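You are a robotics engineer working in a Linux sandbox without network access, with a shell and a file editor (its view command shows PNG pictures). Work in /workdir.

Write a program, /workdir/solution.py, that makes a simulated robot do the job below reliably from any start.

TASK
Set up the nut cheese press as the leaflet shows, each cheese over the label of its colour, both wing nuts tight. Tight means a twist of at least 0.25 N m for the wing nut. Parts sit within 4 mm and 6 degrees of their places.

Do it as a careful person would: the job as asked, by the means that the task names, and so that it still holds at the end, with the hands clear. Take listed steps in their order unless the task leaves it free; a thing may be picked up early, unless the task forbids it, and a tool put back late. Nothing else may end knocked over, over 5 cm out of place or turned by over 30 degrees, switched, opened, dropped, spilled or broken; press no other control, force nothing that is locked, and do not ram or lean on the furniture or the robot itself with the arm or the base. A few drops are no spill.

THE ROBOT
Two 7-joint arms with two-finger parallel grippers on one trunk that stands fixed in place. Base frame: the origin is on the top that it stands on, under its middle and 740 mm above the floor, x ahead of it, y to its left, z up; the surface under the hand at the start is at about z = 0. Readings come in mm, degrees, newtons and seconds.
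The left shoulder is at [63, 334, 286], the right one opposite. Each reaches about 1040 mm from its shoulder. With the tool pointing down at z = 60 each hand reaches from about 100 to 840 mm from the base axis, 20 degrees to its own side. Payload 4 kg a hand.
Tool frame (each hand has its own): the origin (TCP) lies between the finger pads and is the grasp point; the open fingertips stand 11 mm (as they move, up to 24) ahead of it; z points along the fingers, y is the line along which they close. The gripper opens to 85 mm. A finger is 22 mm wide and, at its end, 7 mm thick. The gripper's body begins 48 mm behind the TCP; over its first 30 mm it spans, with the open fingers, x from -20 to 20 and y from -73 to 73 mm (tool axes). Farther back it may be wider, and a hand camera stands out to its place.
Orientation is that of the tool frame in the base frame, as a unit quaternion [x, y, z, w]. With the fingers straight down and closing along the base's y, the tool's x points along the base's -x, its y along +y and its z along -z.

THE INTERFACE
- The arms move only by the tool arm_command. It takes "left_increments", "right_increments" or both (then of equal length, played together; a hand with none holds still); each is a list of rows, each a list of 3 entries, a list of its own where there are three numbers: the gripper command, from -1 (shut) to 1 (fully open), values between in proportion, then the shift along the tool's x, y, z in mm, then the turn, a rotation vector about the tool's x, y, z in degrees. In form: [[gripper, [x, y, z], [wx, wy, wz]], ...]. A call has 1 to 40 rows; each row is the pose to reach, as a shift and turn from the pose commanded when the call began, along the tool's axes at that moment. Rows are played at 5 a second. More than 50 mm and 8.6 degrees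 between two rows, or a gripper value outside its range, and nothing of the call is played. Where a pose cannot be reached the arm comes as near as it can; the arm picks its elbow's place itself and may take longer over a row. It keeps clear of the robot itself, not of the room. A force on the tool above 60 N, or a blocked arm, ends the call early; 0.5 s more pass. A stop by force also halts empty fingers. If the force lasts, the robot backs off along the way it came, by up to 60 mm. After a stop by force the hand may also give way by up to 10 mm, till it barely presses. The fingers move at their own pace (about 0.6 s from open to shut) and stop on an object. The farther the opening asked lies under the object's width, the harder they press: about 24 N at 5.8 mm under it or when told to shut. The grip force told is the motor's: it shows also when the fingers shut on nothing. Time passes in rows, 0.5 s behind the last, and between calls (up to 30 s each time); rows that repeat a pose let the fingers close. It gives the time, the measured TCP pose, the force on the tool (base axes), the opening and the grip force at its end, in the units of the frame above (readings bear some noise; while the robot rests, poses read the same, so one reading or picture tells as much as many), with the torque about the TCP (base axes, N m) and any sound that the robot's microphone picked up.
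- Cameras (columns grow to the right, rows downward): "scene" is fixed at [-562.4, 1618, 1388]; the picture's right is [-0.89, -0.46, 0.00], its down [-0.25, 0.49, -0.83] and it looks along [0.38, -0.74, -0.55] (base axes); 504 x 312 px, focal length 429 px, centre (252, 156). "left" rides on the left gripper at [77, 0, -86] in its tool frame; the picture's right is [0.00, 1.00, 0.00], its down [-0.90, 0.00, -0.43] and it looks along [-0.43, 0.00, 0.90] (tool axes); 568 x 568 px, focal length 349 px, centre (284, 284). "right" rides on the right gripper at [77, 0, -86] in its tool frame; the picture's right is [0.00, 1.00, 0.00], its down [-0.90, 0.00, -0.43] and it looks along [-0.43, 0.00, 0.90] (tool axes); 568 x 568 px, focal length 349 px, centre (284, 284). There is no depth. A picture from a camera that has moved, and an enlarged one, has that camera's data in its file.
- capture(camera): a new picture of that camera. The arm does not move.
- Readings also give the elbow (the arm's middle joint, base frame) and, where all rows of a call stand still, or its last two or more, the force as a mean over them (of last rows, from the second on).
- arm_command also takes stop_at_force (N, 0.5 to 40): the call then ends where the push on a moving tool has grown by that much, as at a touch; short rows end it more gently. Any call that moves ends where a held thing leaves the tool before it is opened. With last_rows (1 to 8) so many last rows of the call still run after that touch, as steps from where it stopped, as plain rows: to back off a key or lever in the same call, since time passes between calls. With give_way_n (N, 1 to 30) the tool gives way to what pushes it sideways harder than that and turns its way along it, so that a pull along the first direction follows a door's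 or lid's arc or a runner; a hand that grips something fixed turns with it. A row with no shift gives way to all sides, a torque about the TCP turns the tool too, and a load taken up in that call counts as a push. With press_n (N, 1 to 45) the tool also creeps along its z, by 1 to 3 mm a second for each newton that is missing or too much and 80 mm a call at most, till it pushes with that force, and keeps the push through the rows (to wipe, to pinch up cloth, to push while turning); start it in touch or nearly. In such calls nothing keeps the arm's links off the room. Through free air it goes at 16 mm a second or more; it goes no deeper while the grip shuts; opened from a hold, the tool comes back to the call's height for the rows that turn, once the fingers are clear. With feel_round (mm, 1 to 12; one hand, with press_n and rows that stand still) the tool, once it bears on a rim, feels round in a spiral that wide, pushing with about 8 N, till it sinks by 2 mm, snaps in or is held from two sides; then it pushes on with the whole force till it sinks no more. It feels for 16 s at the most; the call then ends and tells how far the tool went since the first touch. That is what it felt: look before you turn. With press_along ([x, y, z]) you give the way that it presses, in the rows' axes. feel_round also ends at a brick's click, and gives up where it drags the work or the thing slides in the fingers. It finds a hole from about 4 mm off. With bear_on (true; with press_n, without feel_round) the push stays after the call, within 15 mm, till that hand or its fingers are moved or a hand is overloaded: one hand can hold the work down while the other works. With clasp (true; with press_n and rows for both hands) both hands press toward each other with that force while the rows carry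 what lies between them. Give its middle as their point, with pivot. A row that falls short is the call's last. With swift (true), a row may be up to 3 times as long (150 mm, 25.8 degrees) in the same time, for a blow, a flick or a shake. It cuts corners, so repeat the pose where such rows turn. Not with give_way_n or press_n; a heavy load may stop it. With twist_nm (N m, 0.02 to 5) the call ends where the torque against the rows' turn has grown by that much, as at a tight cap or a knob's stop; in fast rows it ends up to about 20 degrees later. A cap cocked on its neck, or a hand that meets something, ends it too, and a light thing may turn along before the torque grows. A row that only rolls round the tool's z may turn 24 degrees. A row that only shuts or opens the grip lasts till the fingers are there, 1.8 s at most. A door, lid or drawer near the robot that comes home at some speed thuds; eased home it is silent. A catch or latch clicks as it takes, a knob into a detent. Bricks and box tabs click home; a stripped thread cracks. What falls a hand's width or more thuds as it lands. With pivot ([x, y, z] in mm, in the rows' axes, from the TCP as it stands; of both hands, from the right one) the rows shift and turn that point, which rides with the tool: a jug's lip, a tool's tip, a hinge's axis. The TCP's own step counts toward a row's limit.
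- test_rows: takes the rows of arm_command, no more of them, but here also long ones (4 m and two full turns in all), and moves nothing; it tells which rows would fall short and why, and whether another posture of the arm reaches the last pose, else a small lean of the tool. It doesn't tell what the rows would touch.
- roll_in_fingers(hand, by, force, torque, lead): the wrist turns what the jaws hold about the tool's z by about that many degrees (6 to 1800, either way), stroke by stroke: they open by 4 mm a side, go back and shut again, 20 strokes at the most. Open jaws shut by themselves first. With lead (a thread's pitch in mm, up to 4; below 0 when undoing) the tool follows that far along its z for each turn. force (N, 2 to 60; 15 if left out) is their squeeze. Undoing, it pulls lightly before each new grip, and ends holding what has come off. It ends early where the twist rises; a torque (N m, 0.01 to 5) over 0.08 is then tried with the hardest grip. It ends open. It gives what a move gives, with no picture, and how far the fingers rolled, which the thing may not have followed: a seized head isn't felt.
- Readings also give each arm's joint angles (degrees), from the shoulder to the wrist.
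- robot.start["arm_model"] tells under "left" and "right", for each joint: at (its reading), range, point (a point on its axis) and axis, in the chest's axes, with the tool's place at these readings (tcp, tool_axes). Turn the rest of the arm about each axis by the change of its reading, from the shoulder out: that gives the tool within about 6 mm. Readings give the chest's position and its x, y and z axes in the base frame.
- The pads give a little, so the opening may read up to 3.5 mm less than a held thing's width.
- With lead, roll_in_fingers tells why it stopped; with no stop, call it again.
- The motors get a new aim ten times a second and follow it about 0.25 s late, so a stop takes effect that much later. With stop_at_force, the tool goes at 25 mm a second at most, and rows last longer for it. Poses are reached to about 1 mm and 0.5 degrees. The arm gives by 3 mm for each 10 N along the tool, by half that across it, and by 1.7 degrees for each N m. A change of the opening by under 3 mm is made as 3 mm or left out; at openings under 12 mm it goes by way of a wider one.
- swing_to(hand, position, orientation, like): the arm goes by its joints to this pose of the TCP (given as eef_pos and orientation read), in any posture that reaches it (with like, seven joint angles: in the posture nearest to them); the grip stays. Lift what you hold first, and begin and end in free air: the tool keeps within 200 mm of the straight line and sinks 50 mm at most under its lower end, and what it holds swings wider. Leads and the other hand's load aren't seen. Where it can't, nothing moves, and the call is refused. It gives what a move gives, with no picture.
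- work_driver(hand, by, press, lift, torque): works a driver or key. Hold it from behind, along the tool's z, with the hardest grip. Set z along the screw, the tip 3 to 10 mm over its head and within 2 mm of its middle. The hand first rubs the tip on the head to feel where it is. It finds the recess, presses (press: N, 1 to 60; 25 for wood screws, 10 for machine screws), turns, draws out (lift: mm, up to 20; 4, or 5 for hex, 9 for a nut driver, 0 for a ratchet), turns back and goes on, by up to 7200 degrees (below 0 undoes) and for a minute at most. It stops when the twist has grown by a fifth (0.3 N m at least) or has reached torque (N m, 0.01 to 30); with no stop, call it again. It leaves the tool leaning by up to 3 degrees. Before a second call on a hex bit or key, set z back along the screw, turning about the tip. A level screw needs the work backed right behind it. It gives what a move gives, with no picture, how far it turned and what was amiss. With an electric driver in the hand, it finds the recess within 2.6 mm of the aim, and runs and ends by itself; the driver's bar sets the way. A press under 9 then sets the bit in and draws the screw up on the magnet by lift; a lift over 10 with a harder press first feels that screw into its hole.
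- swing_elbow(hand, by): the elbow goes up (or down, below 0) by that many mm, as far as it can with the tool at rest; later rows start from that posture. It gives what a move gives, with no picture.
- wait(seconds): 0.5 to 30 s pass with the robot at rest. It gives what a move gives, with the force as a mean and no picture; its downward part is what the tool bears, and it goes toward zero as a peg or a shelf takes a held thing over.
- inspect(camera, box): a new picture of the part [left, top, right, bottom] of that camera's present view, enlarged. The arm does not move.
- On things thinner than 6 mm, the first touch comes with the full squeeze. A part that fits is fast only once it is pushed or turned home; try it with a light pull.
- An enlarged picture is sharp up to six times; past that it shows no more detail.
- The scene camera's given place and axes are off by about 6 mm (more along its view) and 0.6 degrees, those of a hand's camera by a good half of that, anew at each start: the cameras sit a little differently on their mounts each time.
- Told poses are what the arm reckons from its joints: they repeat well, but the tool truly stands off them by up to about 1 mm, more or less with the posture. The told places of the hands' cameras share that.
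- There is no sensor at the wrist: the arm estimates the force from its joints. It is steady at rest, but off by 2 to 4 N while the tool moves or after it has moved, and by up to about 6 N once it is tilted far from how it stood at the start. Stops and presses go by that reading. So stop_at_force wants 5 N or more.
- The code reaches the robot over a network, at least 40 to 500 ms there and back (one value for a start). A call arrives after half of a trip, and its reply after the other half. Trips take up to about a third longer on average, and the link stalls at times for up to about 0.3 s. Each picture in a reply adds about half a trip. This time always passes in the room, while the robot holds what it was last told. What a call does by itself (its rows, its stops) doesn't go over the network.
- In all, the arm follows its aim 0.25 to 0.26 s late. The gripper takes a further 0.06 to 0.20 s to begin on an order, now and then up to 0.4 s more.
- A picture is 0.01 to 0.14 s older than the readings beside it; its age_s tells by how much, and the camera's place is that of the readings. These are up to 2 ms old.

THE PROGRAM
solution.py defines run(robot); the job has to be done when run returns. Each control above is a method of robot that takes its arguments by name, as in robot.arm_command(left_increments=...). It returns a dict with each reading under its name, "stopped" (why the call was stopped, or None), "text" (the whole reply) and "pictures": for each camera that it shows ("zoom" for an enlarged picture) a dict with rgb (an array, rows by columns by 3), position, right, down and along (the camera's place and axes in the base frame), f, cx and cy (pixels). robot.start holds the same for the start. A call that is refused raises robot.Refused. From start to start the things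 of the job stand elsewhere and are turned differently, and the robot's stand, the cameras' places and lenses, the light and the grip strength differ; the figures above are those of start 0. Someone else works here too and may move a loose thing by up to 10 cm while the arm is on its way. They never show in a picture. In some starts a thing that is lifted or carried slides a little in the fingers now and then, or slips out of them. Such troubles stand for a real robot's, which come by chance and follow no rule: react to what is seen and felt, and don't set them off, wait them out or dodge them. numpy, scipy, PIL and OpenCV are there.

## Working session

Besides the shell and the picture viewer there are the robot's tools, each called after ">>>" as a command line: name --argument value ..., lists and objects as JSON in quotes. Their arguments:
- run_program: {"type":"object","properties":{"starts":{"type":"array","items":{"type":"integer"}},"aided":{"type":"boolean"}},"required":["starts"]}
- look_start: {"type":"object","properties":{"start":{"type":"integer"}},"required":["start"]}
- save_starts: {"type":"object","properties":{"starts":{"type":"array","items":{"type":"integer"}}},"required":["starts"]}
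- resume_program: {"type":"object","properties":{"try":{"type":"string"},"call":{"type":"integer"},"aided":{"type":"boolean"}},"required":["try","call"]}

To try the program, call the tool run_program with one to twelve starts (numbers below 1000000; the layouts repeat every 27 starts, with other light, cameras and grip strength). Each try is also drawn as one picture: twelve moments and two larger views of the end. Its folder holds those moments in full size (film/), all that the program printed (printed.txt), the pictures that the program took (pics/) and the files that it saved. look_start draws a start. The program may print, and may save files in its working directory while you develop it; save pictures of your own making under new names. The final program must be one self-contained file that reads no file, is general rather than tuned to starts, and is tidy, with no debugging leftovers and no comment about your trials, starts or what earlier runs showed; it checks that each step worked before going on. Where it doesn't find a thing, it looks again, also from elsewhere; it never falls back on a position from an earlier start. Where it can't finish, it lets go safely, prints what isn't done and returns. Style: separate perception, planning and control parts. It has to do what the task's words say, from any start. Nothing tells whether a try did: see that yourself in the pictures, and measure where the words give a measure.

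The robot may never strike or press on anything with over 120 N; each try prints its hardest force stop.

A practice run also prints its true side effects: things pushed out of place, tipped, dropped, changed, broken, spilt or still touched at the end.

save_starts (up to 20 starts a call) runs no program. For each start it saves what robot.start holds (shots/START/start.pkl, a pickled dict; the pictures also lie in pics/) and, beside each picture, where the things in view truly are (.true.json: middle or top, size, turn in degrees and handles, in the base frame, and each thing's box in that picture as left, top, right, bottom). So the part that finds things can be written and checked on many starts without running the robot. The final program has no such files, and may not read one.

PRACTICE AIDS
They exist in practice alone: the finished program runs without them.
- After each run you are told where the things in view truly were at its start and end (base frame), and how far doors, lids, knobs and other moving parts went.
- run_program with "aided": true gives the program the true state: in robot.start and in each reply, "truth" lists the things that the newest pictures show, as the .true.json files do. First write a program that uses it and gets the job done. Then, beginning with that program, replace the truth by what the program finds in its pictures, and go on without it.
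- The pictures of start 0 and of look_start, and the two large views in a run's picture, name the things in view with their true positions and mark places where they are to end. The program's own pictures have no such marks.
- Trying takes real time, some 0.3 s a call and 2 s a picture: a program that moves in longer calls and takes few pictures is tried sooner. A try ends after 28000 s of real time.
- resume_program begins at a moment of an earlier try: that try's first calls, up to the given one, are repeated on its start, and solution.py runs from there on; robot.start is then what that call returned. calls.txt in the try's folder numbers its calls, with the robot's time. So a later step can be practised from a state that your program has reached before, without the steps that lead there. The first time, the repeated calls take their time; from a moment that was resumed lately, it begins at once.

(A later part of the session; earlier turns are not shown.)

```bash
cd /workdir; f() { grep -v "peak\| find \|fallen" runs/$1/log.txt | awk -v a="$2" -v n="$3" 'index($0,a){c++} c>=1 && k++<n' | cut -c1-${4:-230}; }; f 025_start8 DRILL 22; echo; f 025_start22 DRILL 135 215
```

```text
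#25 DRILL drip pan 16 [429.17 -19.62  54.36]
#25 MISHAP DRILL drop of the drip pan
#26    l t=68.0 n=3 [429.1 -21.5  97.5 270.6   6.2  -0.3] e [-0.2  -0.24  0.3 ] [ 0.1 -0.1  0.2] w 83.50 0.10 F [ 2.1 -0.3 -1.3] Tz -0.10 sw -22 q7 -119 
#27    r t=68.9 n=2 [ 339.5 -320.4  165.7  200.1   -0.1   -0.1] e [-0.5 -0.4  0.7] [-0.1 -0.1  0.1] w 85.20 0.20 F [-0.7  0.3  2.1] Tz -0.18 sw -1 q7 19 
#28 elbow -5.26
#29    l t=72.4 n=5 [429.4   5.3 168.7 269.9   0.2  -0.2] e [ 0.23 -0.08  0.58] [ 0.2 -0.2 -0.1] w 83.50 0.00 F [ 0.3 -1.8 -0.7] Tz -0.05 sw -3 q7 -127 
#31    l t=76.4 n=16 [451.  -32.1 168.5 149.7  -0.1   0.1] e [0.18 0.02 0.38] [-0.1  0.1 -0.3] w 83.50 0.00 F [ 2.3 -2.   0.9] Tz -0.12 sw 16 q7 -24 
#32 check drip pan 0.13 [0.3  0.29 2.26] 1.63 | err [-91.5 -35.5   4.8] tilt 18
#32 sought drip pan 0.69 [437.67  16.64  21.91] 17.60 | err [ 0.7  0.6 -3.1] tilt 18
#33    l t=108.4 n=7 [344.9  96.9 195.6 150.   -0.2   0.1] e [0.25 0.64 0.1 ] [-0.2  0.1 -0. ] w 83.50 0.00 F [ 0.9 -1.7  0.3] Tz -0.04 sw 10 q7 -18 
#34 rod 0.74 [0.43 0.04 0.  ] [345.07  96.3    0.  ]
#35    r t=110.7 n=6 [ 420.  -380.5  229.7  199.8    0.     0. ] e [ 0.  -0.5 -0.3] [ 0.  -0.  -0.2] w 85.20 0.10 F [1.6 2.4 1.6] Tz -0.12 sw 0 q7 29 
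#36    l t=112.7 n=6 [ 344.9 -135.7  195.1  149.9   -0.1    0.1] e [-0.28 -0.   -0.4 ] [-0.1  0.1 -0.1] w 83.50 0.00 F [ 1.5 -2.8 -0.4] Tz -0.03 sw 18 q7 -40 
#37 rod 0.72 [0.28 0.01 0.  ] [ 345.45 -135.69    0.  ]
#37 grasp drip pan inf False
#37 grasp drip pan inf False
#37 grasp drip pan inf False
#37 grasp drip pan inf False
#37 grasp spring inf False
#37 grasp spring inf False
#37 MISHAP the fingers have no room at the drip pan
#38    l t=118.3 n=2 [ 345.2 -135.7  225.7  149.9   -0.2    0.2] e [ 0.02 -0.    0.2 ] [-0.2  0.2 -0.1] w 83.50 0.10 F [ 2.  -1.3 -1.7] Tz -0.08 sw 18 q7 -39 

#105 DRILL cheese 9 [303.39 -81.01 131.71]
#105 MISHAP DRILL drop of the cheese
#106    r t=219.2 n=3 [305.6 -79.3 180.8 221.4  -4.1   4.8] e [-0.19  0.23  0.68] [-0.2  0.1  0.2] w 49.80 0.00 F [-1.6 -2.7 -0.7] Tz -0.05 sw -14 q7 -17 
#107    r t=220.8 n=4 [324.8 -69.2 193.3 210.2   0.1   0.1] e [-0.24 -0.69 -0.6 ] [0.1 0.1 0.2] w 85.10 0.00 F [-1.9 -0.3 -0.2] Tz -0.04 sw -12 q7 -26 
#109    r t=224.8 n=16 [ 303.4 -106.6  193.4   90.    -0.     0.2] e [ 0.01 -0.59 -0.5 ] [-0.   0.2  0. ] w 85.10 0.00 F [ 1.  -2.3 -0.8] Tz -0.06 sw -2 q7 -134 
#110 check cheese 0.14 [-0.7   1.24  2.07] 1.52 | err [103.8   2.8  39.4] tilt 0
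#110 sought cheese 0.81 [262.43 -83.52  12.  ] 0.00 | err [ 0.4 -0.5  0. ] tilt 0
#110 grasp cheese 1.24 [262.43 -83.52  30.04 134.12  -0.     0.  ]
#111    r t=235.5 n=10 [261.5 -83.7  89.6 134.3   0.    0.4] e [-0.93 -0.18 -0.44] [0.  0.4 0.2] w 58.50 0.10 F [ 1.  -1.  -2.6] Tz 0.03 sw -7 q7 -106 
#112 follow cheese 0.79 [262.33 -83.74   0.  ] [-0.09 -0.22  0.  ] | err [ 0.3 -0.7  0. ] tilt 0 -0.88
#113    r t=236.7 n=1 [262.3 -83.8  55.7 133.8  -0.3   0.1] e [-0.96 -0.24 -0.78] [-0.3  0.1 -0.1] w 58.50 0.00 F [-1.1  0.  -1.4] Tz 0.02 sw -6 q7 -109 
#114    r t=238.4 n=6 [263.  -83.7  31.  133.8  -0.3  -0. ] e [-0.3  -0.2   0.18] [-0.3 -0.  -0.1] w 58.50 0.10 F [-0.4 -0.1 -1. ] Tz 0.04 sw -5 q7 -110 stop_at_force
#115    r t=239.6 n=1 [262.8 -83.7  31.7 133.8  -0.3  -0. ] e [-0.5  -0.2   0.88] [-0.3 -0.  -0.1] w 38.40 23.60 F [-0.7 -0.4  3.2] Tz 0.07 sw -5 q7 -110 
#115 MISHAP the fingers missed the cheese
#116    r t=241.5 n=3 [262.8 -84.1  60.7 133.8  -0.3  -0. ] e [-0.5  -0.6  -0.12] [-0.3 -0.  -0.1] w 50.50 0.00 F [-1.9 -1.4 -2.3] Tz -0.10 sw -6 q7 -108 
#117    r t=243.5 n=6 [ 275.1 -105.9  153.9  120.     0.2    0.1] e [ 0.27 -0.51 -0.1 ] [ 0.2  0.1 -0. ] w 85.10 0.00 F [ 0.  -1.7 -0.2] Tz -0.07 sw -4 q7 -110 
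#119    r t=247.5 n=16 [275.5 -62.3 153.9 240.2  -0.    0.3] e [ 0.67 -0.21 -0.1 ] [-0.   0.3  0.2] w 85.10 0.10 F [-1.2 -1.4 -0.7] Tz -0.18 sw -16 q7 -10 
#120 check cheese 0.06 [0.1  1.93 0.61] 0.19 | err [104.5   3.8  37.9] tilt 0
#120 sought cheese 0.59 [261.67 -84.21  12.  ] 0.00 | err [-0.3 -1.2  0. ] tilt 0
#120 grasp cheese 0.15 [261.67 -84.21  30.04 234.46   0.    -0.  ]
#121    r t=279.0 n=4 [261.5 -85.   90.2 234.3  -0.2   0.3] e [-0.17 -0.79  0.16] [-0.2  0.3 -0.2] w 58.50 0.00 F [-1.  -2.9 -1.4] Tz 0.10 sw -15 q7 -22 
#122 follow cheese 0.59 [261.57 -84.19   0.  ] [-0.1   0.02  0.  ] | err [-0.4 -1.2  0. ] tilt 0 9.46
#123    r t=280.3 n=1 [261.4 -83.7  55.3 234.4  -0.1   0.5] e [-0.35 -0.29 -0.58] [-0.1  0.5 -0.3] w 58.50 0.10 F [-1.7 -1.  -2.2] Tz 0.10 sw -14 q7 -26 
#124    r t=282.1 n=6 [261.6 -84.   29.8 234.4  -0.    0.3] e [-0.32 -0.1  -0.82] [-0.   0.3 -0.3] w 58.50 0.20 F [-1.1 -2.6 -0.6] Tz 0.13 sw -13 q7 -30 stop_at_force
#125    r t=283.1 n=1 [261.5 -84.   30.3 234.9  -0.    0.3] e [-0.42 -0.1  -0.32] [-0.   0.3  0.3] w 41.00 11.20 F [ 0.2 -1.2  0.3] Tz 0.11 sw -13 q7 -29 
#126    r t=285.5 n=8 [294.8 -82.8 132.8 235.1   0.1  -0.1] e [-71.8   -1.75   6.2 ] [ 0.1 -0.4 -1.6] w 40.30 0.10 F [-1.5 -2.7 -0.8] Tz 0.17 sw -16 q7 -13  stopped in row 4 (right hand): the held thing left the too
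#126 MISHAP stopped in row 4 (right hand): the held thing left the tool; the commanded pose is now the measured one
#127    r t=286.9 n=3 [294.5 -82.8 163.6 235.1   0.1  -0.2] e [-0.3  0.   0.8] [ 0.1 -0.1  0. ] w 50.50 0.00 F [ 0.1 -1.6 -1.8] Tz -0.02 sw -15 q7 -10 
#128    r t=288.7 n=3 [306.9 -61.5 188.4 240.1  -0.1   0.1] e [-0.39 -0.31  0.23] [-0.1  0.1  0.1] w 85.10 0.10 F [-0.9 -1.1 -0.6] Tz 0.09 sw -16 q7 -5 
#130    r t=292.7 n=16 [270.2 -82.8 188.5 359.9   0.1   0.2] e [0.41 0.04 0.33] [ 0.1  0.2 -0.1] w 85.10 0.00 F [ 0.8 -0.2 -1.5] Tz -0.01 sw -37 q7 91 
#131 elbow -11.89
#132 check cheese 0.14 [-2.5   1.8  -1.15] 0.42 | err [102.9   1.6  36.2] tilt 0
#132 sought cheese 0.61 [260.29 -82.46  12.  ] 0.00 | err [-0.7 -1.5  0. ] tilt 0
#132 grasp cheese 1.27 [260.29 -82.46  30.04 302.93  -0.     0.  ]
#133    r t=328.8 n=12 [260.4 -82.2  91.1 303.1   0.   -0.2] e [0.11 0.26 1.06] [ 0.  -0.2  0.2] w 58.50 0.20 F [ 0.7 -0.3  1. ] Tz -0.07 sw -11 q7 54 
#134 follow cheese 0.51 [259.95 -82.32   0.  ] [-0.33  0.14  0.  ] | err [-1.  -1.3  0. ] tilt 0 17.93
#135    r t=330.1 n=1 [260.2 -82.3  55.2 302.6   0.1   0.1] e [0.36 0.28 0.22] [ 0.1  0.1 -0.1] w 58.50 0.00 F [-0.6 -1.  -0.8] Tz 0.01 sw -10 q7 49 
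#136    r t=331.9 n=6 [259.9 -82.2  30.  302.6   0.1   0.1] e [0.31 0.39 0.18] [ 0.1  0.1 -0.1] w 58.50 0.00 F [-0.4 -1.1 -0.5] Tz 0.04 sw -9 q7 47 stop_at_force
#137    r t=333.7 n=1 [259.1 -82.7  30.1 302.6   0.1   0.1] e [-0.49 -0.11  0.28] [ 0.1  0.1 -0.1] w 40.30 0.20 F [-0.6 -2.  -1. ] Tz 0.07 sw -9 q7 47 
#137 MISHAP the fingers missed the cheese
#138    r t=335.5 n=3 [259.4 -82.7  59.8 302.6   0.2   0. ] e [-0.19 -0.11 -0.02] [ 0.2  0.  -0.1] w 50.50 0.00 F [ 1.2 -1.1 -0.9] Tz 0.03 sw -10 q7 49 
#139    r t=337.2 n=5 [246.2 -60.8 154.6 300.3  -0.2   0.1] e [-1.25 -0.13  0.6 ] [-0.2  0.1  0.3] w 85.10 0.00 F [ 0.4 -0.3 -2.2] Tz 0.14 sw -11 q7 52 
#141    r t=341.2 n=16 [284.8 -82.4 154.3 179.8  -0.   -0.2] e [-0.15 -0.08  0.3 ] [ 0.  -0.2 -0.2] w 85.10 0.10 F [ 0.  -0.7 -0.1] Tz 0.02 sw -1 q7 -48 
#142 check cheese 0.29 [-0.02 -2.54 -4.76] 0.29 | err [107.5  -0.7  32.5] tilt 0
#142 sought cheese 0.63 [258.5  -83.73  10.58] 2.86 | err [-0.5 -0.7 -1.4] tilt 0
#142 grasp cheese 1.41 [257.63 -83.97  28.6  198.53   0.78  -2.75]
#143    r t=373.1 n=6 [257.2 -84.1  88.7 198.5   0.9  -2.6] e [-0.43 -0.13  0.1 ] [0.1 0.1 0. ] w 58.50 0.10 F [ 0.7 -0.5  0.3] Tz -0.02 sw -2 q7 -39 
#144 follow cheese 0.52 [259.57 -83.26  -1.41] [0.5 0.3 0. ] | err [-0.  -0.4 -1.4] tilt 0 -11.50
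#145    r t=374.4 n=1 [258.2 -84.3  54.7 198.5   0.9  -2.5] e [-0.36 -0.76  0.21] [0.1 0.2 0. ] w 58.50 0.10 F [-1.3  0.3 -0.7] Tz 0.05 sw -2 q7 -40 
#146    r t=376.2 n=6 [258.4 -82.8  28.5 198.5   0.9  -2.6] e [-0.1   0.12  0.11] [0.1 0.1 0. ] w 58.50 0.00 F [-2.2 -1.7  0.5] Tz 0.01 sw -1 q7 -40 stop_at_force
#147    r t=377.4 n=1 [258.3 -82.8  29.2 198.5   0.9  -2.6] e [-0.2   0.12  0.81] [0.1 0.1 0. ] w 39.50 28.00 F [-2.3 -1.8  1.6] Tz 0.00 sw -1 q7 -40 
#147 MISHAP the fingers missed the cheese
#148    r t=378.8 n=3 [258.9 -82.9  58.9 198.5   1.   -2.7] e [0.4  0.02 0.51] [0.2 0.  0. ] w 50.20 0.00 F [-1.9 -1.2 -0.8] Tz 0.11 sw -2 q7 -40 
#149    r t=380.7 n=6 [280.6 -70.8 154.  210.   -0.   -0. ] e [-0.05  0.13  0.47] [-0. -0.  0.] w 84.70 0.00 F [-0.6 -1.4 -1.2] Tz 0.14 sw -3 q7 -22 
#151    r t=384.8 n=16 [ 258.6 -108.7  153.5   89.7    0.2    0.1] e [-0.4  -0.27 -0.03] [ 0.2  0.1 -0.3] w 84.70 0.00 F [ 0.3 -2.9 -0.6] Tz -0.05 sw 3 q7 -131 
#152 check cheese 0.22 [-0.78  4.   -0.88] 1.47 | err [106.7   5.6  36.4] tilt 0
#152 sought cheese 0.52 [258.16 -85.23  12.  ] 0.00 | err [-0.8 -2.2  0. ] tilt 0
#152 grasp cheese 0.53 [258.16 -85.23  30.04 113.45  -0.     0.  ]
#153    r t=417.1 n=7 [257.7 -86.3  89.9 113.5   0.   -0. ] e [-0.46 -1.07 -0.14] [ 0.  -0.   0.1] w 58.10 0.10 F [ 0.8  0.7 -1.7] Tz 0.08 sw 3 q7 -109 
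#154 follow cheese 0.46 [257.51 -85.7    0.  ] [-0.65 -0.47  0.  ] | err [-1.5 -2.7  0. ] tilt 0 -21.55
#155    r t=418.6 n=1 [257.9 -85.5  55.5 113.5   0.1   0.1] e [-0.07 -0.88 -0.68] [0.1 0.1 0.1] w 58.10 0.10 F [ 0.  -0.5 -1.5] Tz -0.01 sw 3 q7 -106 
#156    r t=420.4 n=6 [257.3 -85.2  30.6 113.5   0.2   0. ] e [-0.28 -0.38 -0.12] [0.2 0.  0.1] w 58.10 0.00 F [ 0.5 -1.2 -1.7] Tz 0.07 sw 2 q7 -105 stop_at_force
#157    r t=421.6 n=1 [257.3 -85.2  30.7 113.5   0.2   0. ] e [-0.28 -0.38 -0.02] [0.2 0.  0.1] w 40.70 0.00 F [ 0.5 -1.2 -1.8] Tz 0.07 sw 2 q7 -105 
#157 MISHAP the fingers missed the cheese
#158    r t=423.0 n=3 [257.2 -84.4  60.7 113.4   0.1  -0.1] e [-0.38  0.42 -0.02] [ 0.1 -0.1  0. ] w 50.20 0.00 F [-0.4 -1.5 -1.2] Tz -0.08 sw 3 q7 -106 
#159    r t=424.8 n=5 [ 269.4 -108.   154.2  120.3    0.1    0.1] e [-0.61 -0.65  0.2 ] [0.1 0.1 0.3] w 84.70 0.10 F [ 0.2 -1.1 -1.1] Tz -0.03 sw 2 q7 -101 
#161    r t=428.9 n=16 [270.  -64.5 154.6 240.   -0.   -0.2] e [-0.01 -0.46  0.6 ] [-0.  -0.2  0. ] w 84.70 0.00 F [-0.2  0.2 -0.7] Tz 0.19 sw -6 q7 2 
#162 check cheese 0.10 [-0.9   4.96  0.36] 0.31 | err [108.6   6.8  37.7] tilt 0
#162 sought cheese 0.60 [255.65 -84.55   7.64] 2.44 | err [-1.4 -1.6 -4.4] tilt 0
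#162 grasp cheese 0.34 [255.02 -84.12  25.66 235.77  -1.39  -2.01]
#163    r t=460.4 n=4 [254.4 -84.4  85.5 235.8  -1.4  -1.7] e [-0.62 -0.28 -0.16] [-0.1  0.3  0. ] w 58.10 0.10 F [ 0.3 -1.9 -1.3] Tz 0.02 sw -4 q7 -8 
#164 follow cheese 0.52 [256.28 -84.66  -4.35] [0.21 0.18 0.  ] | err [-1.1 -1.4 -4.4] tilt 0 -4.20
#165    r t=461.8 n=1 [255.8 -84.   51.8 235.8  -1.3  -1.7] e [-0.04 -0.35 -0.03] [0.1 0.3 0. ] w 58.10 0.00 F [-0.8 -1.3  0. ] Tz 0.10 sw -4 q7 -10 
#166    r t=463.5 n=6 [254.7 -83.4  25.3 235.8  -1.3  -1.7] e [-0.57  0.18 -0.39] [0.1 0.3 0. ] w 58.10 0.00 F [0.3 0.  0.5] Tz 0.01 sw -3 q7 -11 stop_at_force
#167    r t=464.5 n=1 [254.6 -83.4  25.6 235.8  -1.3  -1.7] e [-0.67  0.18 -0.09] [0.1 0.3 0. ] w 40.30 1.60 F [-0.3  0.1  1.1] Tz 0.01 sw -3 q7 -11 
#168    r t=468.0 n=8 [366.5 -81.8 126.2 236.5  -0.3   0.2] e [-0.1  -0.71 -0.11] [-0.4 -0.   0.2] w 40.30 1.70 F [-0.8 -0.2 -2.1] Tz 0.13 sw -6 q7 11 
#169 held cheese 0.48 [-2.28  0.06  0.78] [ 5.01 -2.89 -0.03] | err [-1.8 -3.9 -4.6] tilt 1
#169 follow slab 0.87 [371.29 -17.04   0.  ] [ 0.54 -1.28  0.  ] | err [ 1.3 -1.  -0.3] tilt 0 85.65
#169 follow mould 0.75 [366.47 -83.02  31.3 ] [ 0.15 -0.67  0.  ] | err [ 0.5 -1.   0. ] tilt 0 85.65
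#170    r t=471.1 n=4 [368.8 -79.4 127.3 235.7  -4.6   3.5] e [ 0.01 -0.34  0.55] [ 0.1 -0.   0.1] w 40.30 0.90 F [-0.9 -0.2 -0.3] Tz 0.01 sw -6 q7 9 
#170 MISHAP the cheese slipped out
#171    r t=472.7 n=3 [368.3 -79.3 156.8 235.9  -4.6   3.4] e [-0.49 -0.24  0.05] [ 0.  -0.2  0.2] w 50.50 0.20 F [-1.2 -1.8  0. ] Tz -0.06 sw -6 q7 10 
#172    r t=474.2 n=4 [378.7 -61.1 186.9 240.2  -0.3  -0. ] e [-0.18  0.11  0.62] [-0.3 -0.   0.2] w 85.10 0.10 F [-0.9 -1.5 -1.9] Tz 0.14 sw -6 q7 14 
#174    r t=478.7 n=17 [341.7 -82.7 186.2 360.1  -0.    0.2] e [ 0.32  0.16 -0.33] [0.  0.2 0.1] w 85.10 0.00 F [-0.3 -0.3  0.9] Tz 0.05 sw -19 q7 119 
#175 elbow -12.91
#176 check cheese 0.54 [-0.09 -3.28 -2.33] 1.30 | err [ 0.1 -0.  -2. ] tilt 0
#176 ===== cheese
#176 grasp cheese 7.29 [ 272.91 -403.06   35.83  210.     -6.     10.39]
#177    r t=487.5 n=26 [ 272.5 -403.4   95.5  209.9   -5.9   10.6] e [-0.41 -0.34 -0.33] [ 0.1  0.2 -0.1] w 58.50 0.10 F [ 1.1  0.4 -0.3] Tz -0.02 sw 1 q7 31 
#178 follow cheese 0.83 [ 270.26 -406.44    4.  ] [ 1.4  -1.04  0.  ] | err [ 0.3 -1.4  0. ] tilt 0 0.00
#179    r t=488.7 n=1 [ 274.3 -403.6   61.8  209.9   -5.9   10.5] e [-0.43  0.16 -0.37] [ 0.1  0.1 -0.1] w 58.50 0.10 F [ 0.5 -1.  -1.5] Tz -0.06 sw 1 q7 29 
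#180    r t=490.5 n=6 [ 275.  -404.5   35.9  209.9   -5.9   10.5] e [ 0.25 -0.24 -0.3 ] [ 0.1  0.1 -0.1] w 58.50 0.10 F [ 0.3 -1.5  1.6] Tz 0.02 sw 2 q7 28 stop_at_force
#181    r t=491.7 n=1 [ 274.6 -404.3   36.3  210.1   -6.2   10.3] e [-0.15 -0.04  0.1 ] [-0.2 -0.   0. ] w 43.30 11.50 F [1.7 0.6 1.4] Tz 0.08 sw 2 q7 28 
#182    r t=497.9 n=18 [375.6 -15.  128.6 206.   -5.3  10.7] e [-0.05  0.07  0.  ] [ 0.2 -0.1  0.3] w 50.50 0.10 F [ 0.3  0.  -2.4] Tz 0.03 sw -3 q7 -16 
#182 DRILL cheese 16 [371.32 -17.12 108.29]
#182 MISHAP DRILL drop of the cheese
#183    r t=499.1 n=3 [375.8 -14.9 159.5 205.9  -5.3  10.7] e [0.15 0.17 0.9 ] [ 0.2 -0.1  0.2] w 50.50 0.00 F [-0.1 -1.3  0.3] Tz -0.03 sw -3 q7 -16 
#184    r t=500.7 n=4 [392.5  -4.8 186.  210.1   0.1   0.3] e [-0.47 -0.18 -0.1 ] [0.1 0.3 0.1] w 85.10 0.00 F [-0.4 -1.1  0.6] Tz 0.12 sw -3 q7 -15 
#186    r t=504.7 n=16 [370.6 -42.7 186.4  89.8  -0.    0. ] e [-0.72 -0.58  0.3 ] [-0.   0.  -0.2] w 85.10 0.10 F [-0.7 -1.9  0.3] Tz 0.10 sw 10 q7 -121 
#187 check cheese 0.11 [-0.13 -4.11 -2.4 ] 1.12 | err [36.1 24.9 -2.1] tilt 6
#187 sought cheese 0.52 [ 369.28 -110.74  100.89] 90.00 | err [  3.3 -24.7  51.9] tilt 0
#187 grasp cheese 8.56 [ 370.23 -102.48  115.63   86.12  -26.84    3.21]
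#188    r t=536.6 n=6 [ 369.8 -103.   175.3   86.3  -26.9    3. ] e [-0.43 -0.52 -0.33] [-0.1 -0.1  0.2] w 58.50 0.00 F [-0.8 -1.6  1.2] Tz 0.21 sw 19 q7 -132 
#189 elbow 14.47
#190 follow cheese 0.42 [ 364.41 -124.32  100.89] [-3.98 -1.62  0.  ] | err [ -0.6 -26.4  51.9] tilt 0 -4.53
#190 grasp cheese 7.70 [ 369.47 -102.18  112.12   92.28  -44.35   16.35]
#191    r t=540.9 n=6 [ 369.4 -102.6  171.9   92.6  -44.1   16.3] e [-0.07 -0.42 -0.22] [0.3 0.1 0.2] w 58.50 0.10 F [ 0.4 -0.1  0.3] Tz -0.03 sw 17 q7 -127 
#192 follow cheese 0.30 [ 367.02 -129.67  100.89] [ 2.6  -5.35  0.  ] | err [  1.  -31.7  51.9] tilt 0 0.25
#192 MISHAP the cheese is not where it was
#193    r t=542.5 n=2 [ 369.1 -102.3  202.2   92.6  -44.    16.3] e [-0.37 -0.12  0.08] [0.5 0.1 0.2] w 58.50 0.00 F [-0.2  0.9  0. ] Tz 0.23 sw 17 q7 -126 
#194    r t=545.2 n=10 [ 365.3 -138.   183.4   89.8    0.1    0.1] e [-0.06 -0.64 -0.23] [ 0.1  0.1 -0.2] w 85.10 0.00 F [ 0.8 -1.7 -0.3] Tz 0.04 sw 6 q7 -113 
#196    r t=549.3 n=16 [ 386.7 -100.2  183.6  210.1   -0.1   -0. ] e [-0.31 -0.34 -0.03] [-0.1 -0.   0.1] w 85.10 0.00 F [ 0.  -1.2 -0.2] Tz 0.13 sw -3 q7 -7 
#197 sought cheese 0.67 [336.12 -46.78  47.79] 5.21 | err [ 1.1 -0.8 -1.2] tilt 6
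#198    r t=580.8 n=4 [357.6 -34.3 165.9 210.1  -0.1  -0. ] e [-0.17 -0.02 -0.03] [-0.1 -0.   0.1] w 85.10 0.10 F [ 1.  -1.4 -0.7] Tz 0.07 sw -4 q7 -18 
#200    r t=584.9 n=16 [335.8 -72.7 165.4  90.2   0.3  -0.2] e [-0.32 -0.92 -0.53] [ 0.3 -0.2  0.2] w 85.10 0.10 F [-0.6  1.  -1.3] Tz 0.13 sw 8 q7 -122 
#201 check cheese 0.14 [ 2.42  1.45 -2.43] 0.67 | err [38.6 30.2 -2.1] tilt 6
#201 sought cheese 0.62 [335.65 -47.25  48.01] 5.48 | err [ 0.6 -1.2 -1. ] tilt 6
#201 grasp cheese inf False
#201 grasp cheese inf False
#201 grasp cheese inf False
#201 grasp cheese inf False
#201 MISHAP the fingers have no room at the cheese
#202    r t=616.0 n=2 [335.8 -71.7 196.7  90.3   0.3  -0.2] e [-0.32  0.08  0.77] [ 0.3 -0.2  0.3] w 85.10 0.00 F [-0.3 -1.   0.7] Tz 0.05 sw 7 q7 -124 
#203    r t=617.3 n=2 [335.1 -73.3 165.6  90.2   0.2   0. ] e [-0.55 -1.05 -0.4 ] [0.2 0.  0.2] w 85.10 0.10 F [-1.3 -0.5 -0.4] Tz -0.01 sw 7 q7 -122 
#205    r t=621.3 n=16 [357.1 -35.3 166.3 210.1  -0.1   0.1] e [-0.2  -0.55  0.3 ] [-0.1  0.1  0.1] w 85.10 0.10 F [ 2.  -1.2 -0.2] Tz 0.06 sw -4 q7 -18 
#206 check cheese 0.12 [ 1.62  0.54 -2.5 ] 0.13 | err [37.9 29.3 -2.2] tilt 6
#206 sought cheese 0.64 [335.54 -47.35  48.17] 5.50 | err [ 0.5 -1.3 -0.8] tilt 6
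#206 grasp cheese inf False
#206 grasp cheese inf False
#206 grasp cheese inf False
#206 grasp cheese inf False
#206 MISHAP the fingers have no room at the cheese
#207    r t=652.4 n=2 [357.3 -35.5 196.3 210.   -0.1   0.1] e [ 0.   -0.75  0.3 ] [-0.1  0.1  0. ] w 85.10 0.10 F [ 0.5 -1.9  0.3] Tz -0.02 sw -4 q7 -18 
#208    r t=653.6 n=2 [357.2 -35.2 166.2 210.   -0.1   0.1] e [ 0.01 -0.35  0.14] [-0.1  0.1  0. ] w 85.10 0.10 F [ 0.5 -1.1 -0.5] Tz 0.11 sw -4 q7 -18 
#210    r t=657.6 n=16 [335.2 -72.7 165.9  90.   -0.1   0.1] e [-0.34 -0.35 -0.16] [-0.1  0.1  0. ] w 85.10 0.20 F [-1.  -2.6 -1.8] Tz -0.07 sw 8 q7 -122 
```

```bash
cd /workdir; wc -l dev/src/*.py; ls runs | tail -30; cat dev/src/5_planning.py
```

```text
   95 dev/src/1_geometry.py
  229 dev/src/2_shapes.py
  261 dev/src/3_perception.py
  350 dev/src/4_search.py
  298 dev/src/5_planning.py
  139 dev/src/6_control.py
  504 dev/src/7_job.py
 1876 total
018_start40
019_start44
020_start40
021_start44
022_start40
023_start44
024_start51
024_start52
024_start53
024_start54
024_start55
024_start56
024_start57
024_start58
024_start59
024_start60
024_start61
024_start62
025_start11
025_start14
025_start2
025_start22
025_start25
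025_start26
025_start38
025_start5
025_start55
025_start57
025_start60
025_start8


# ====================================================================================== planning

SHOULDERS = {'left': np.array([60.0, 330.0, 286.0]), 'right': np.array([60.0, -330.0, 286.0])}
UPPER_ARM, FOREARM, WRIST = 420.0, 314.0, 309.5
DOWNWARD = rigid(turn=(0, 180, 0))
CLEARANCE = 17.0
MARGINS = (1.5, 4.5, 7.5, 13.5)

# How a part is held: its width there; the openings to come down with, to let go with and to ask for when squeezing;
# and, best first, the heights of the fingertips on it and the tool's offsets along it, pitches, rolls and depths.
# `spin` turns the hold round the part's axis, and `ease` is the lean from which the part still falls upright.
Grip = collections.namedtuple('Grip', 'width approach release squeeze tips offsets pitches rolls depths spin ease',
                              defaults=[(0,), (0,), (0,), (0,), 0, 0])
PITCHES = (0, 6, -6, 12, -12, 18)
GRIPS = {
    PAN: Grip(76, 85, 85, 69, (5.5, 10), (0, 12, -12), PITCHES[:3]),
    PLATE: Grip(44.6, 56, 50, 40, (8.6,)),
    MOULD: Grip(53, 66, 60, 48, (20, 28), pitches=PITCHES),
    CHEESE: Grip(43.5, 58, 50, 40.3, (7.5, 12), pitches=PITCHES),
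    PLUNGER: Grip(22, 36, 32, 17.5, (15.5, 20.5), pitches=PITCHES),
    BAR: Grip(32, 50, 44, 0, (2.5, 7), (-34, -24, 0)),      # off its middle, so that the camera sees a hole
    SPRING: Grip(16.4, 30, 26, 12.5, (6, 14), pitches=PITCHES[:5]),
    NUT: Grip(17.6, 34, 52, 0, (2.2,)),
}
# A part that has tipped over is taken across its widest place and at a slant, so that the wrist can stand it up.
SLANTS = tuple(sign * pitch for pitch in range(45, 136, 9) for sign in (1, -1))
TIPPED_GRIPS = {
    PLATE: Grip(54, 66, 66, 49, (-6,), pitches=SLANTS, depths=(6, 2), ease=60),
    MOULD: Grip(53, 68, 66, 48, (14,), pitches=SLANTS, depths=(6,), ease=33),
    CHEESE: Grip(43.5, 58, 56, 40.3, (3,), pitches=SLANTS, depths=(6,), ease=42),
    PLUNGER: Grip(45, 60, 58, 40, (-4,), pitches=SLANTS, depths=(5,), ease=42),
    SPRING: Grip(16.4, 32, 26, 12.5, (5,), pitches=SLANTS, depths=(5, 2, -1), ease=15),
    NUT: Grip(41.5, 54, 54, 36, (7,), pitches=SLANTS, depths=(8, 6, 4, 1), spin=90, ease=30),
}
# One that lies alongside something is taken by its ends.
END_GRIPS = {
    MOULD: Grip(47.5, 60, 58, 43, (24,), (0, 8, -8), rolls=(90,), depths=(5, 1)),
    CHEESE: Grip(24, 38, 36, 21, (12,), (0, 8, -8), rolls=(90,), depths=(5, 1)),
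    PLUNGER: Grip(39.6, 52, 50, 35, (20,), (0, 8, -8), rolls=(90,), depths=(5, 1)),
    SPRING: Grip(29, 41, 39, 26, (14.7,), (0, 5, -5, 9, -9), rolls=(90,), depths=(5, 1, -3)),
    NUT: Grip(17.2, 32, 32, 13, (8.6,), (0, 4, -4), rolls=(90,), depths=(6, 3)),
}


def cramped_grip(shape):
    """How to take an upright part that has little room round it."""
    if shape is PLATE:
        return Grip(54, 63, 63, 49, (2, 4), rolls=(0, 12, -12))
    grip = GRIPS[shape]
    opening = min(85, grip.width + 9)
    return grip._replace(approach=opening, release=opening, rolls=(0,) if shape is PAN else (0, 12, -12),
                         tips=(*grip.tips, shape.height - 5), pitches=(0, 12, -12, 24, -24))


def hand_pose(stance):
    """The tool's pose for a stance: x, y, z, yaw, and the lean as a turn about x and y."""
    return rigid(stance[:3], (*stance[4:], 0)) @ rigid(turn=stance[3] * UP) @ DOWNWARD


def wrist_from_shoulder(pose, side):
    return pose[:3, 3] - WRIST * pose[:3, 2] - SHOULDERS[side]


def stance_of(pose, side):
    """The stance for a pose, its yaw counted within the one turn that the last joint can make."""
    lean = unit(np.cross(pose[:3, 2], UP)) * (180 - lean_of(pose))
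    yaw = bearing((rigid(turn=-lean) @ pose @ DOWNWARD)[:3, 0])
    azimuth = bearing(wrist_from_shoulder(pose, side))
    return np.array([*pose[:3, 3], azimuth + (yaw - azimuth) % 360, *lean[:2]])


def wrist_turn(pose, side):
    """The tool's yaw as the last joint sees it, from 0 to 360."""
    return stance_of(pose, side)[3] - bearing(wrist_from_shoulder(pose, side))


def within_reach(pose, side, spare=0):
    """Whether the arm reaches the pose with its elbow up and in front, its wrist bent downward (else it may
    flip over), and the wrist's joints well within range."""
    wrist = wrist_from_shoulder(pose, side)
    distance = np.linalg.norm(wrist)
    if not 260 + spare < distance < 715 - spare:
        return False
    elevation = (np.arcsin(wrist[2] / distance)
                 + np.arccos((UPPER_ARM ** 2 + distance ** 2 - FOREARM ** 2) / (2 * UPPER_ARM * distance)))
    elbow = UPPER_ARM * np.array([*np.cos(elevation) * unit(wrist[:2]), np.sin(elevation)])
    forearm = unit(wrist - elbow)
    bend = np.cross(unit(np.cross(UP, wrist)), forearm) @ pose[:3, 2]
    x, y, z = forearm @ pose[:3, :3]
    return (np.degrees(elevation) < 92 - spare and bend > 0.19 and np.degrees(np.arccos(z)) < 114 - spare
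            and max(abs(bearing((x, y))), abs(wrist_turn(pose, side) - 180)) < 165 - 2 * spare)


def swivel_of(elbow, pose, side):
    """The angle by which the elbow stands out of the upright plane through shoulder and wrist."""
    axis = unit(wrist_from_shoulder(pose, side))
    across = unit(np.cross(UP, axis))
    elbow = elbow - SHOULDERS[side]
    return bearing((elbow @ np.cross(axis, across), elbow @ across))


@functools.lru_cache(maxsize=None)
def hand_points(opening):
    """The points of the hand's skin that can meet something from above."""
    points = hand_shape(opening).skin
    points = points[np.argsort(-points[:, 2])]
    _, lowest = np.unique(np.round(points / (3, 3, 12)), axis=0, return_index=True)
    return points[lowest]


def crowding(terrain, points):
    """A cost for coming straight down to the points: it grows as they near things, and is endless at a touch."""
    if terrain.rise(points, MARGINS[0]) > 0.5:
        return np.inf
    return sum(weight * np.clip(terrain.rise(points, margin), 0, 25)
               for margin, weight in zip(MARGINS[1:], (1.5, 0.6, 0.2)))


def holds(grip):
    """The ways to hold a part, as poses of the tool in the part's frame, each with its cost."""
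    choices = grid(grip.tips, grip.offsets, grip.pitches, grip.rolls, grip.depths)
    costs = np.abs(np.abs(choices) - np.abs(choices[0])) @ (0.5, 0.5, 0.15, 1, 2)
    for (tips, offset, pitch, roll, depth), cost in zip(choices, costs):
        place = rigid((offset, 0, tips + 11 * np.sin(np.radians(abs(pitch)))), (roll, pitch, 0))
        yield rigid(turn=grip.spin * UP) @ place @ DOWNWARD @ rigid((depth - fingertip(grip.width)) * UP), cost


def options(terrain, side, pose, hold, openings, spin):
    """The tool poses that give this hold on a part at this pose, at each step of `spin` round its axis,
    as (cost, yaw, tool pose)."""
    points = np.vstack([hand_points(round(opening)) for opening in openings])
    tools = [pose @ rigid(turn=turn * UP) @ hold for turn in np.arange(0, 360, spin)]
    found = [(crowding(terrain, apply(tool, points)) + 0.1 * (180 - lean_of(tool)), stance_of(tool, side)[3], tool)
             for tool in tools
             if lean_of(tool) > 115 and within_reach(tool, side, 6) and within_reach(shifted(tool, 70 * UP), side, 6)]
    return [option for option in found if option[0] < np.inf]


def release_options(terrain, side, shape, grip, destination, hold):
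    """As `options`, for letting go; it counts against a pose if the hand can come to it only from high above."""
    def climb(tool):
        points = apply(tool, hand_points(round(grip.width))) + 20 * UP
        return min(max(0, *(terrain.rise(points + (way * x, 0, 0), 4.5) for x in (20, 40, 60))) for way in (1, -1))

    if shape is NUT and destination[2, 3] > BAR_SEAT:
        terrain = ROOM
    if grip.ease:
        lean = rigid(turn=unit(np.cross(UP, hold[:3, 2])) * np.clip(160 - lean_of(hold), 0, grip.ease))
        hold = shifted(lean, -apply(lean, shape.skin)[:, 2].min() * UP) @ hold
    spin = 15 if grip.ease else shape.symmetry or 15
    return [(cost + 0.15 * climb(tool), yaw, tool)
            for cost, yaw, tool in options(terrain, side, destination, hold, (grip.width, grip.release), spin)]


def plan_grasp(terrain, side, part, grip, destinations, yaw):
    """The tool pose at which to take the part so that it can be let go at one of the destinations, or None."""
    best, spin = (np.inf, None), 15 if tipped(part) else part.shape.symmetry or 15
    for hold, effort in sorted(holds(grip), key=lambda option: option[1]):
        if effort >= best[0]:
            break
        grasps = options(terrain, side, part.pose, hold, (grip.width, grip.approach), spin)
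        releases = (release_options(terrain, side, part.shape, grip, destination, hold) for destination in destinations)
        for release_cost, release_yaw, _ in grasps and next(filter(None, releases), []):
            for cost, grasp_yaw, tool in grasps:
                total = effort + cost + release_cost + 0.02 * (abs(grasp_yaw - yaw) + abs(release_yaw - grasp_yaw))
                if total < best[0]:
                    best = total, tool
    log('grasp', part.name, best[0], best[1] is not None and stance_of(best[1], side))  #DEV
    return best[1]


def plan_release(terrain, side, shape, grip, destination, hold, yaw):
    """The tool pose at which to let go of a part that is held in this way; None if there is none."""
    return min(release_options(terrain, side, shape, grip, destination, hold),
               key=lambda option: option[0] + 0.02 * abs(option[1] - yaw), default=[None])[-1]


def free_spots(terrain, part, apart=35):
    """Some upright poses for the part on level places with room round them, the roomy and near ones first."""
    detour = {50: 0, 30: 100, 13.5: 1000}       # by room round the part: how much farther it is worth going for more
    choices = sorted(itertools.product(detour, grid(np.arange(198, 500, 12), np.arange(-500, 420, 12))),
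                     key=lambda choice: detour[choice[0]] + np.linalg.norm(choice[1] - part.middle[:2]))
    outline, spots = apply(rigid(turn=90 * UP), part.shape.skin) * (1, 1, 0), []
    for margin, place in choices:
        points = outline + (*place, 0)
        floor = terrain.heights[terrain.cells(points)].min()
        if (len(spots) < 10 and floor <= TRAY_FLOOR and terrain.rise(points, margin) < floor + 0.5
                and all(np.linalg.norm(place - spot[:2, 3]) > apart for spot in spots)):
            spots.append(rigid((*place, floor), 90 * UP))
    return spots


def makeshifts(scene, side, part):
    """Yield ways to move a part to a free place, the best first: its pose, a grip, and the poses to leave it in.

    One that has tipped over is stood up, on either end if they are alike.  Where the wrist cannot do that,
    it is first laid down in a direction in which it can.
    """
    shape, pose, terrain = part.shape, part.pose, scene.terrain(part)
    spots = free_spots(scene.terrain(), part, 70 if tipped(part) else 35)
    if not tipped(part):
        yield pose, GRIPS[shape], spots
        yield pose, cramped_grip(shape), spots
    elif shape in TIPPED_GRIPS:
        grip = TIPPED_GRIPS[shape]
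        if shape in (MOULD, CHEESE, SPRING):
            yield pose @ rigid(2 * shape.middle, (180, 0, 0)), grip, spots
        yield pose, grip, spots
        lies = [spot @ rigid(turn=yaw * UP) @ shape.rests[1] for spot in spots for yaw in range(0, 360, 30)]
        handy = (lie for lie in lies if plan_grasp(terrain, side, Thing('', shape, lie), grip, spots, 180) is not None)
        handy = list(itertools.islice(handy, 15))
        yield pose, grip._replace(ease=0), handy
        if shape in END_GRIPS:
            yield pose, END_GRIPS[shape], handy + lies


def between(corners, shift, turn, ease=0):
    """Stances along the corners, at most `shift` and `turn` apart; with `ease` closer at the bends and ends."""
    corners = np.array(corners)
    steps = np.diff(corners, axis=0)
    turn /= 1 + np.abs(corners[:, 4:]).max() / 200
    lengths = np.maximum(np.linalg.norm(steps[:, :3], axis=1) / shift, np.linalg.norm(steps[:, 3:], axis=1) / turn)
    bends = np.linalg.norm(np.diff(np.pad(unit(steps[:, :3]), ((1, 1), (0, 0))), axis=0), axis=1)
    marks = np.concatenate([[0], np.cumsum(lengths + ease * (bends[:-1] + bends[1:]) / 2)])
    places = np.linspace(0, marks[-1], max(1, int(np.ceil(marks[-1]))) + 1)[1:]
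    return np.column_stack([np.interp(places, marks, values) for values in corners.T])


def clear_heights(terrain, stances, points, lowest, narrows):
    """Heights at which the points pass over the terrain at each of the stances, with one hump at the most.

    The margin at the sides shrinks toward both ends, over as many stances as `narrows` says.
    """
    index = np.arange(len(stances))
    margins = np.array(MARGINS)[np.digitize(np.minimum(index, index[::-1]), (1, 2, narrows))]
    heights = [stance[2] + CLEARANCE + terrain.rise(apply(hand_pose(stance), points), margin)
               for stance, margin in zip(stances, margins)]
    heights = np.maximum(heights, lowest)
    heights[[0, -1]] = np.maximum(heights, stances[:, 2])[[0, -1]]
    heights = (heights - 25 * np.maximum(np.abs(index - index[:, None]) - 1, 0)).max(1)
    return np.minimum(np.maximum.accumulate(heights), np.maximum.accumulate(heights[::-1])[::-1])


def detours(first, last):
    """Corners of ways from one stance to another: the straight one, and those by a lane nearer or farther out,
    on which the hand has done its turning when it leaves the lane."""
    yield np.array([first, last])
    if np.linalg.norm((last - first)[:2]) > 100:
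        for x, *parts in grid(np.arange(200, 490, 40), (0, 0.25, 0.5), (0.55, 0.8, 1)):
            plan = np.array([first[:2], *[(x, first[1] + part * (last - first)[1]) for part in parts], last[:2]])
            done = np.concatenate([[0], np.cumsum(np.linalg.norm(np.diff(plan, axis=0), axis=1))])
            yield np.hstack([plan, first[2:] + np.outer(np.minimum(done / done[2], 1), (last - first)[2:])])


def plan_route(terrain, side, start, goal, points, loaded):
    """Tool poses from start to goal, round or over what is in the way.  A load is kept low, in case it should fall.

    `points` are those of the hand and its load, in the tool frame.
    """
    first, last = stance_of(start, side), stance_of(goal, side)
    lowest = (min if loaded else max)(first[2], last[2])
    least, route, pace = np.inf, [], 45
    ways = list(detours(first, last)) if np.linalg.norm((last - first)[[0, 1, 3, 4, 5]]) > 5 else []
    for narrows, risk, step in ((3, 0, 45), (9, 100, 28))[:1 + loaded]:
        for corners in ways:
            cost = risk + np.linalg.norm(np.diff(corners[:, :2], axis=0), axis=1).sum()
            if cost + 20 > least:
                continue
            stances = np.vstack([first, between(corners * (1, 1, 0, 1, 1, 1), 12, 5)])
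            stances[1:, 2], stances[-1, 2] = lowest, last[2]
            stances[:, 2] = clear_heights(terrain, stances, points, lowest, narrows)
            cost += 2 * (stances[:, 2].max() - lowest) + 0.2 * loaded * (stances[:, 2] - lowest).sum()
            if cost + 20 < least:
                cost += 300 * sum(not within_reach(hand_pose(stance), side) for stance in stances[::2])
            if cost + 20 < least:
                least, route, pace = cost, stances, step
    path = [first]
    for stance in (*route, last):
        if np.abs(stance - path[-1]).max() > 0.1 or (stance is last and len(path) == 1):
            path += list(between([path[-1], stance], 15, 8))
    return [hand_pose(stance) for stance in between(path, pace, 8, ease=0.7)]


def viewpoints(terrain, side, point, height, yaw):
    """Two tool poses from which the camera looks down on the point from different sides."""
    poses = [hand_pose([*point[:2] - 25 * np.array([np.cos(np.radians(turn)), np.sin(np.radians(turn))]),
                        height, turn, 0, lean])
             for lean in (0, 12, -12) for turn in range(0, 360, 30)]
    poses = [shifted(pose, max(0, 20 + terrain.rise(apply(pose, hand_points(85)), 13.5)) * UP) for pose in poses]
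    poses = [pose for pose in poses if within_reach(pose, side, 3)]
    chosen = []
    for away in (0, 120)[:len(poses)]:
        chosen.append(min(poses, key=lambda pose: abs(abs(stance_of(pose, side)[3] - yaw) - away)
                          - 2 * lean_of(pose) + pose[2, 3]))
        yaw = stance_of(chosen[-1], side)[3]
    return chosen
```

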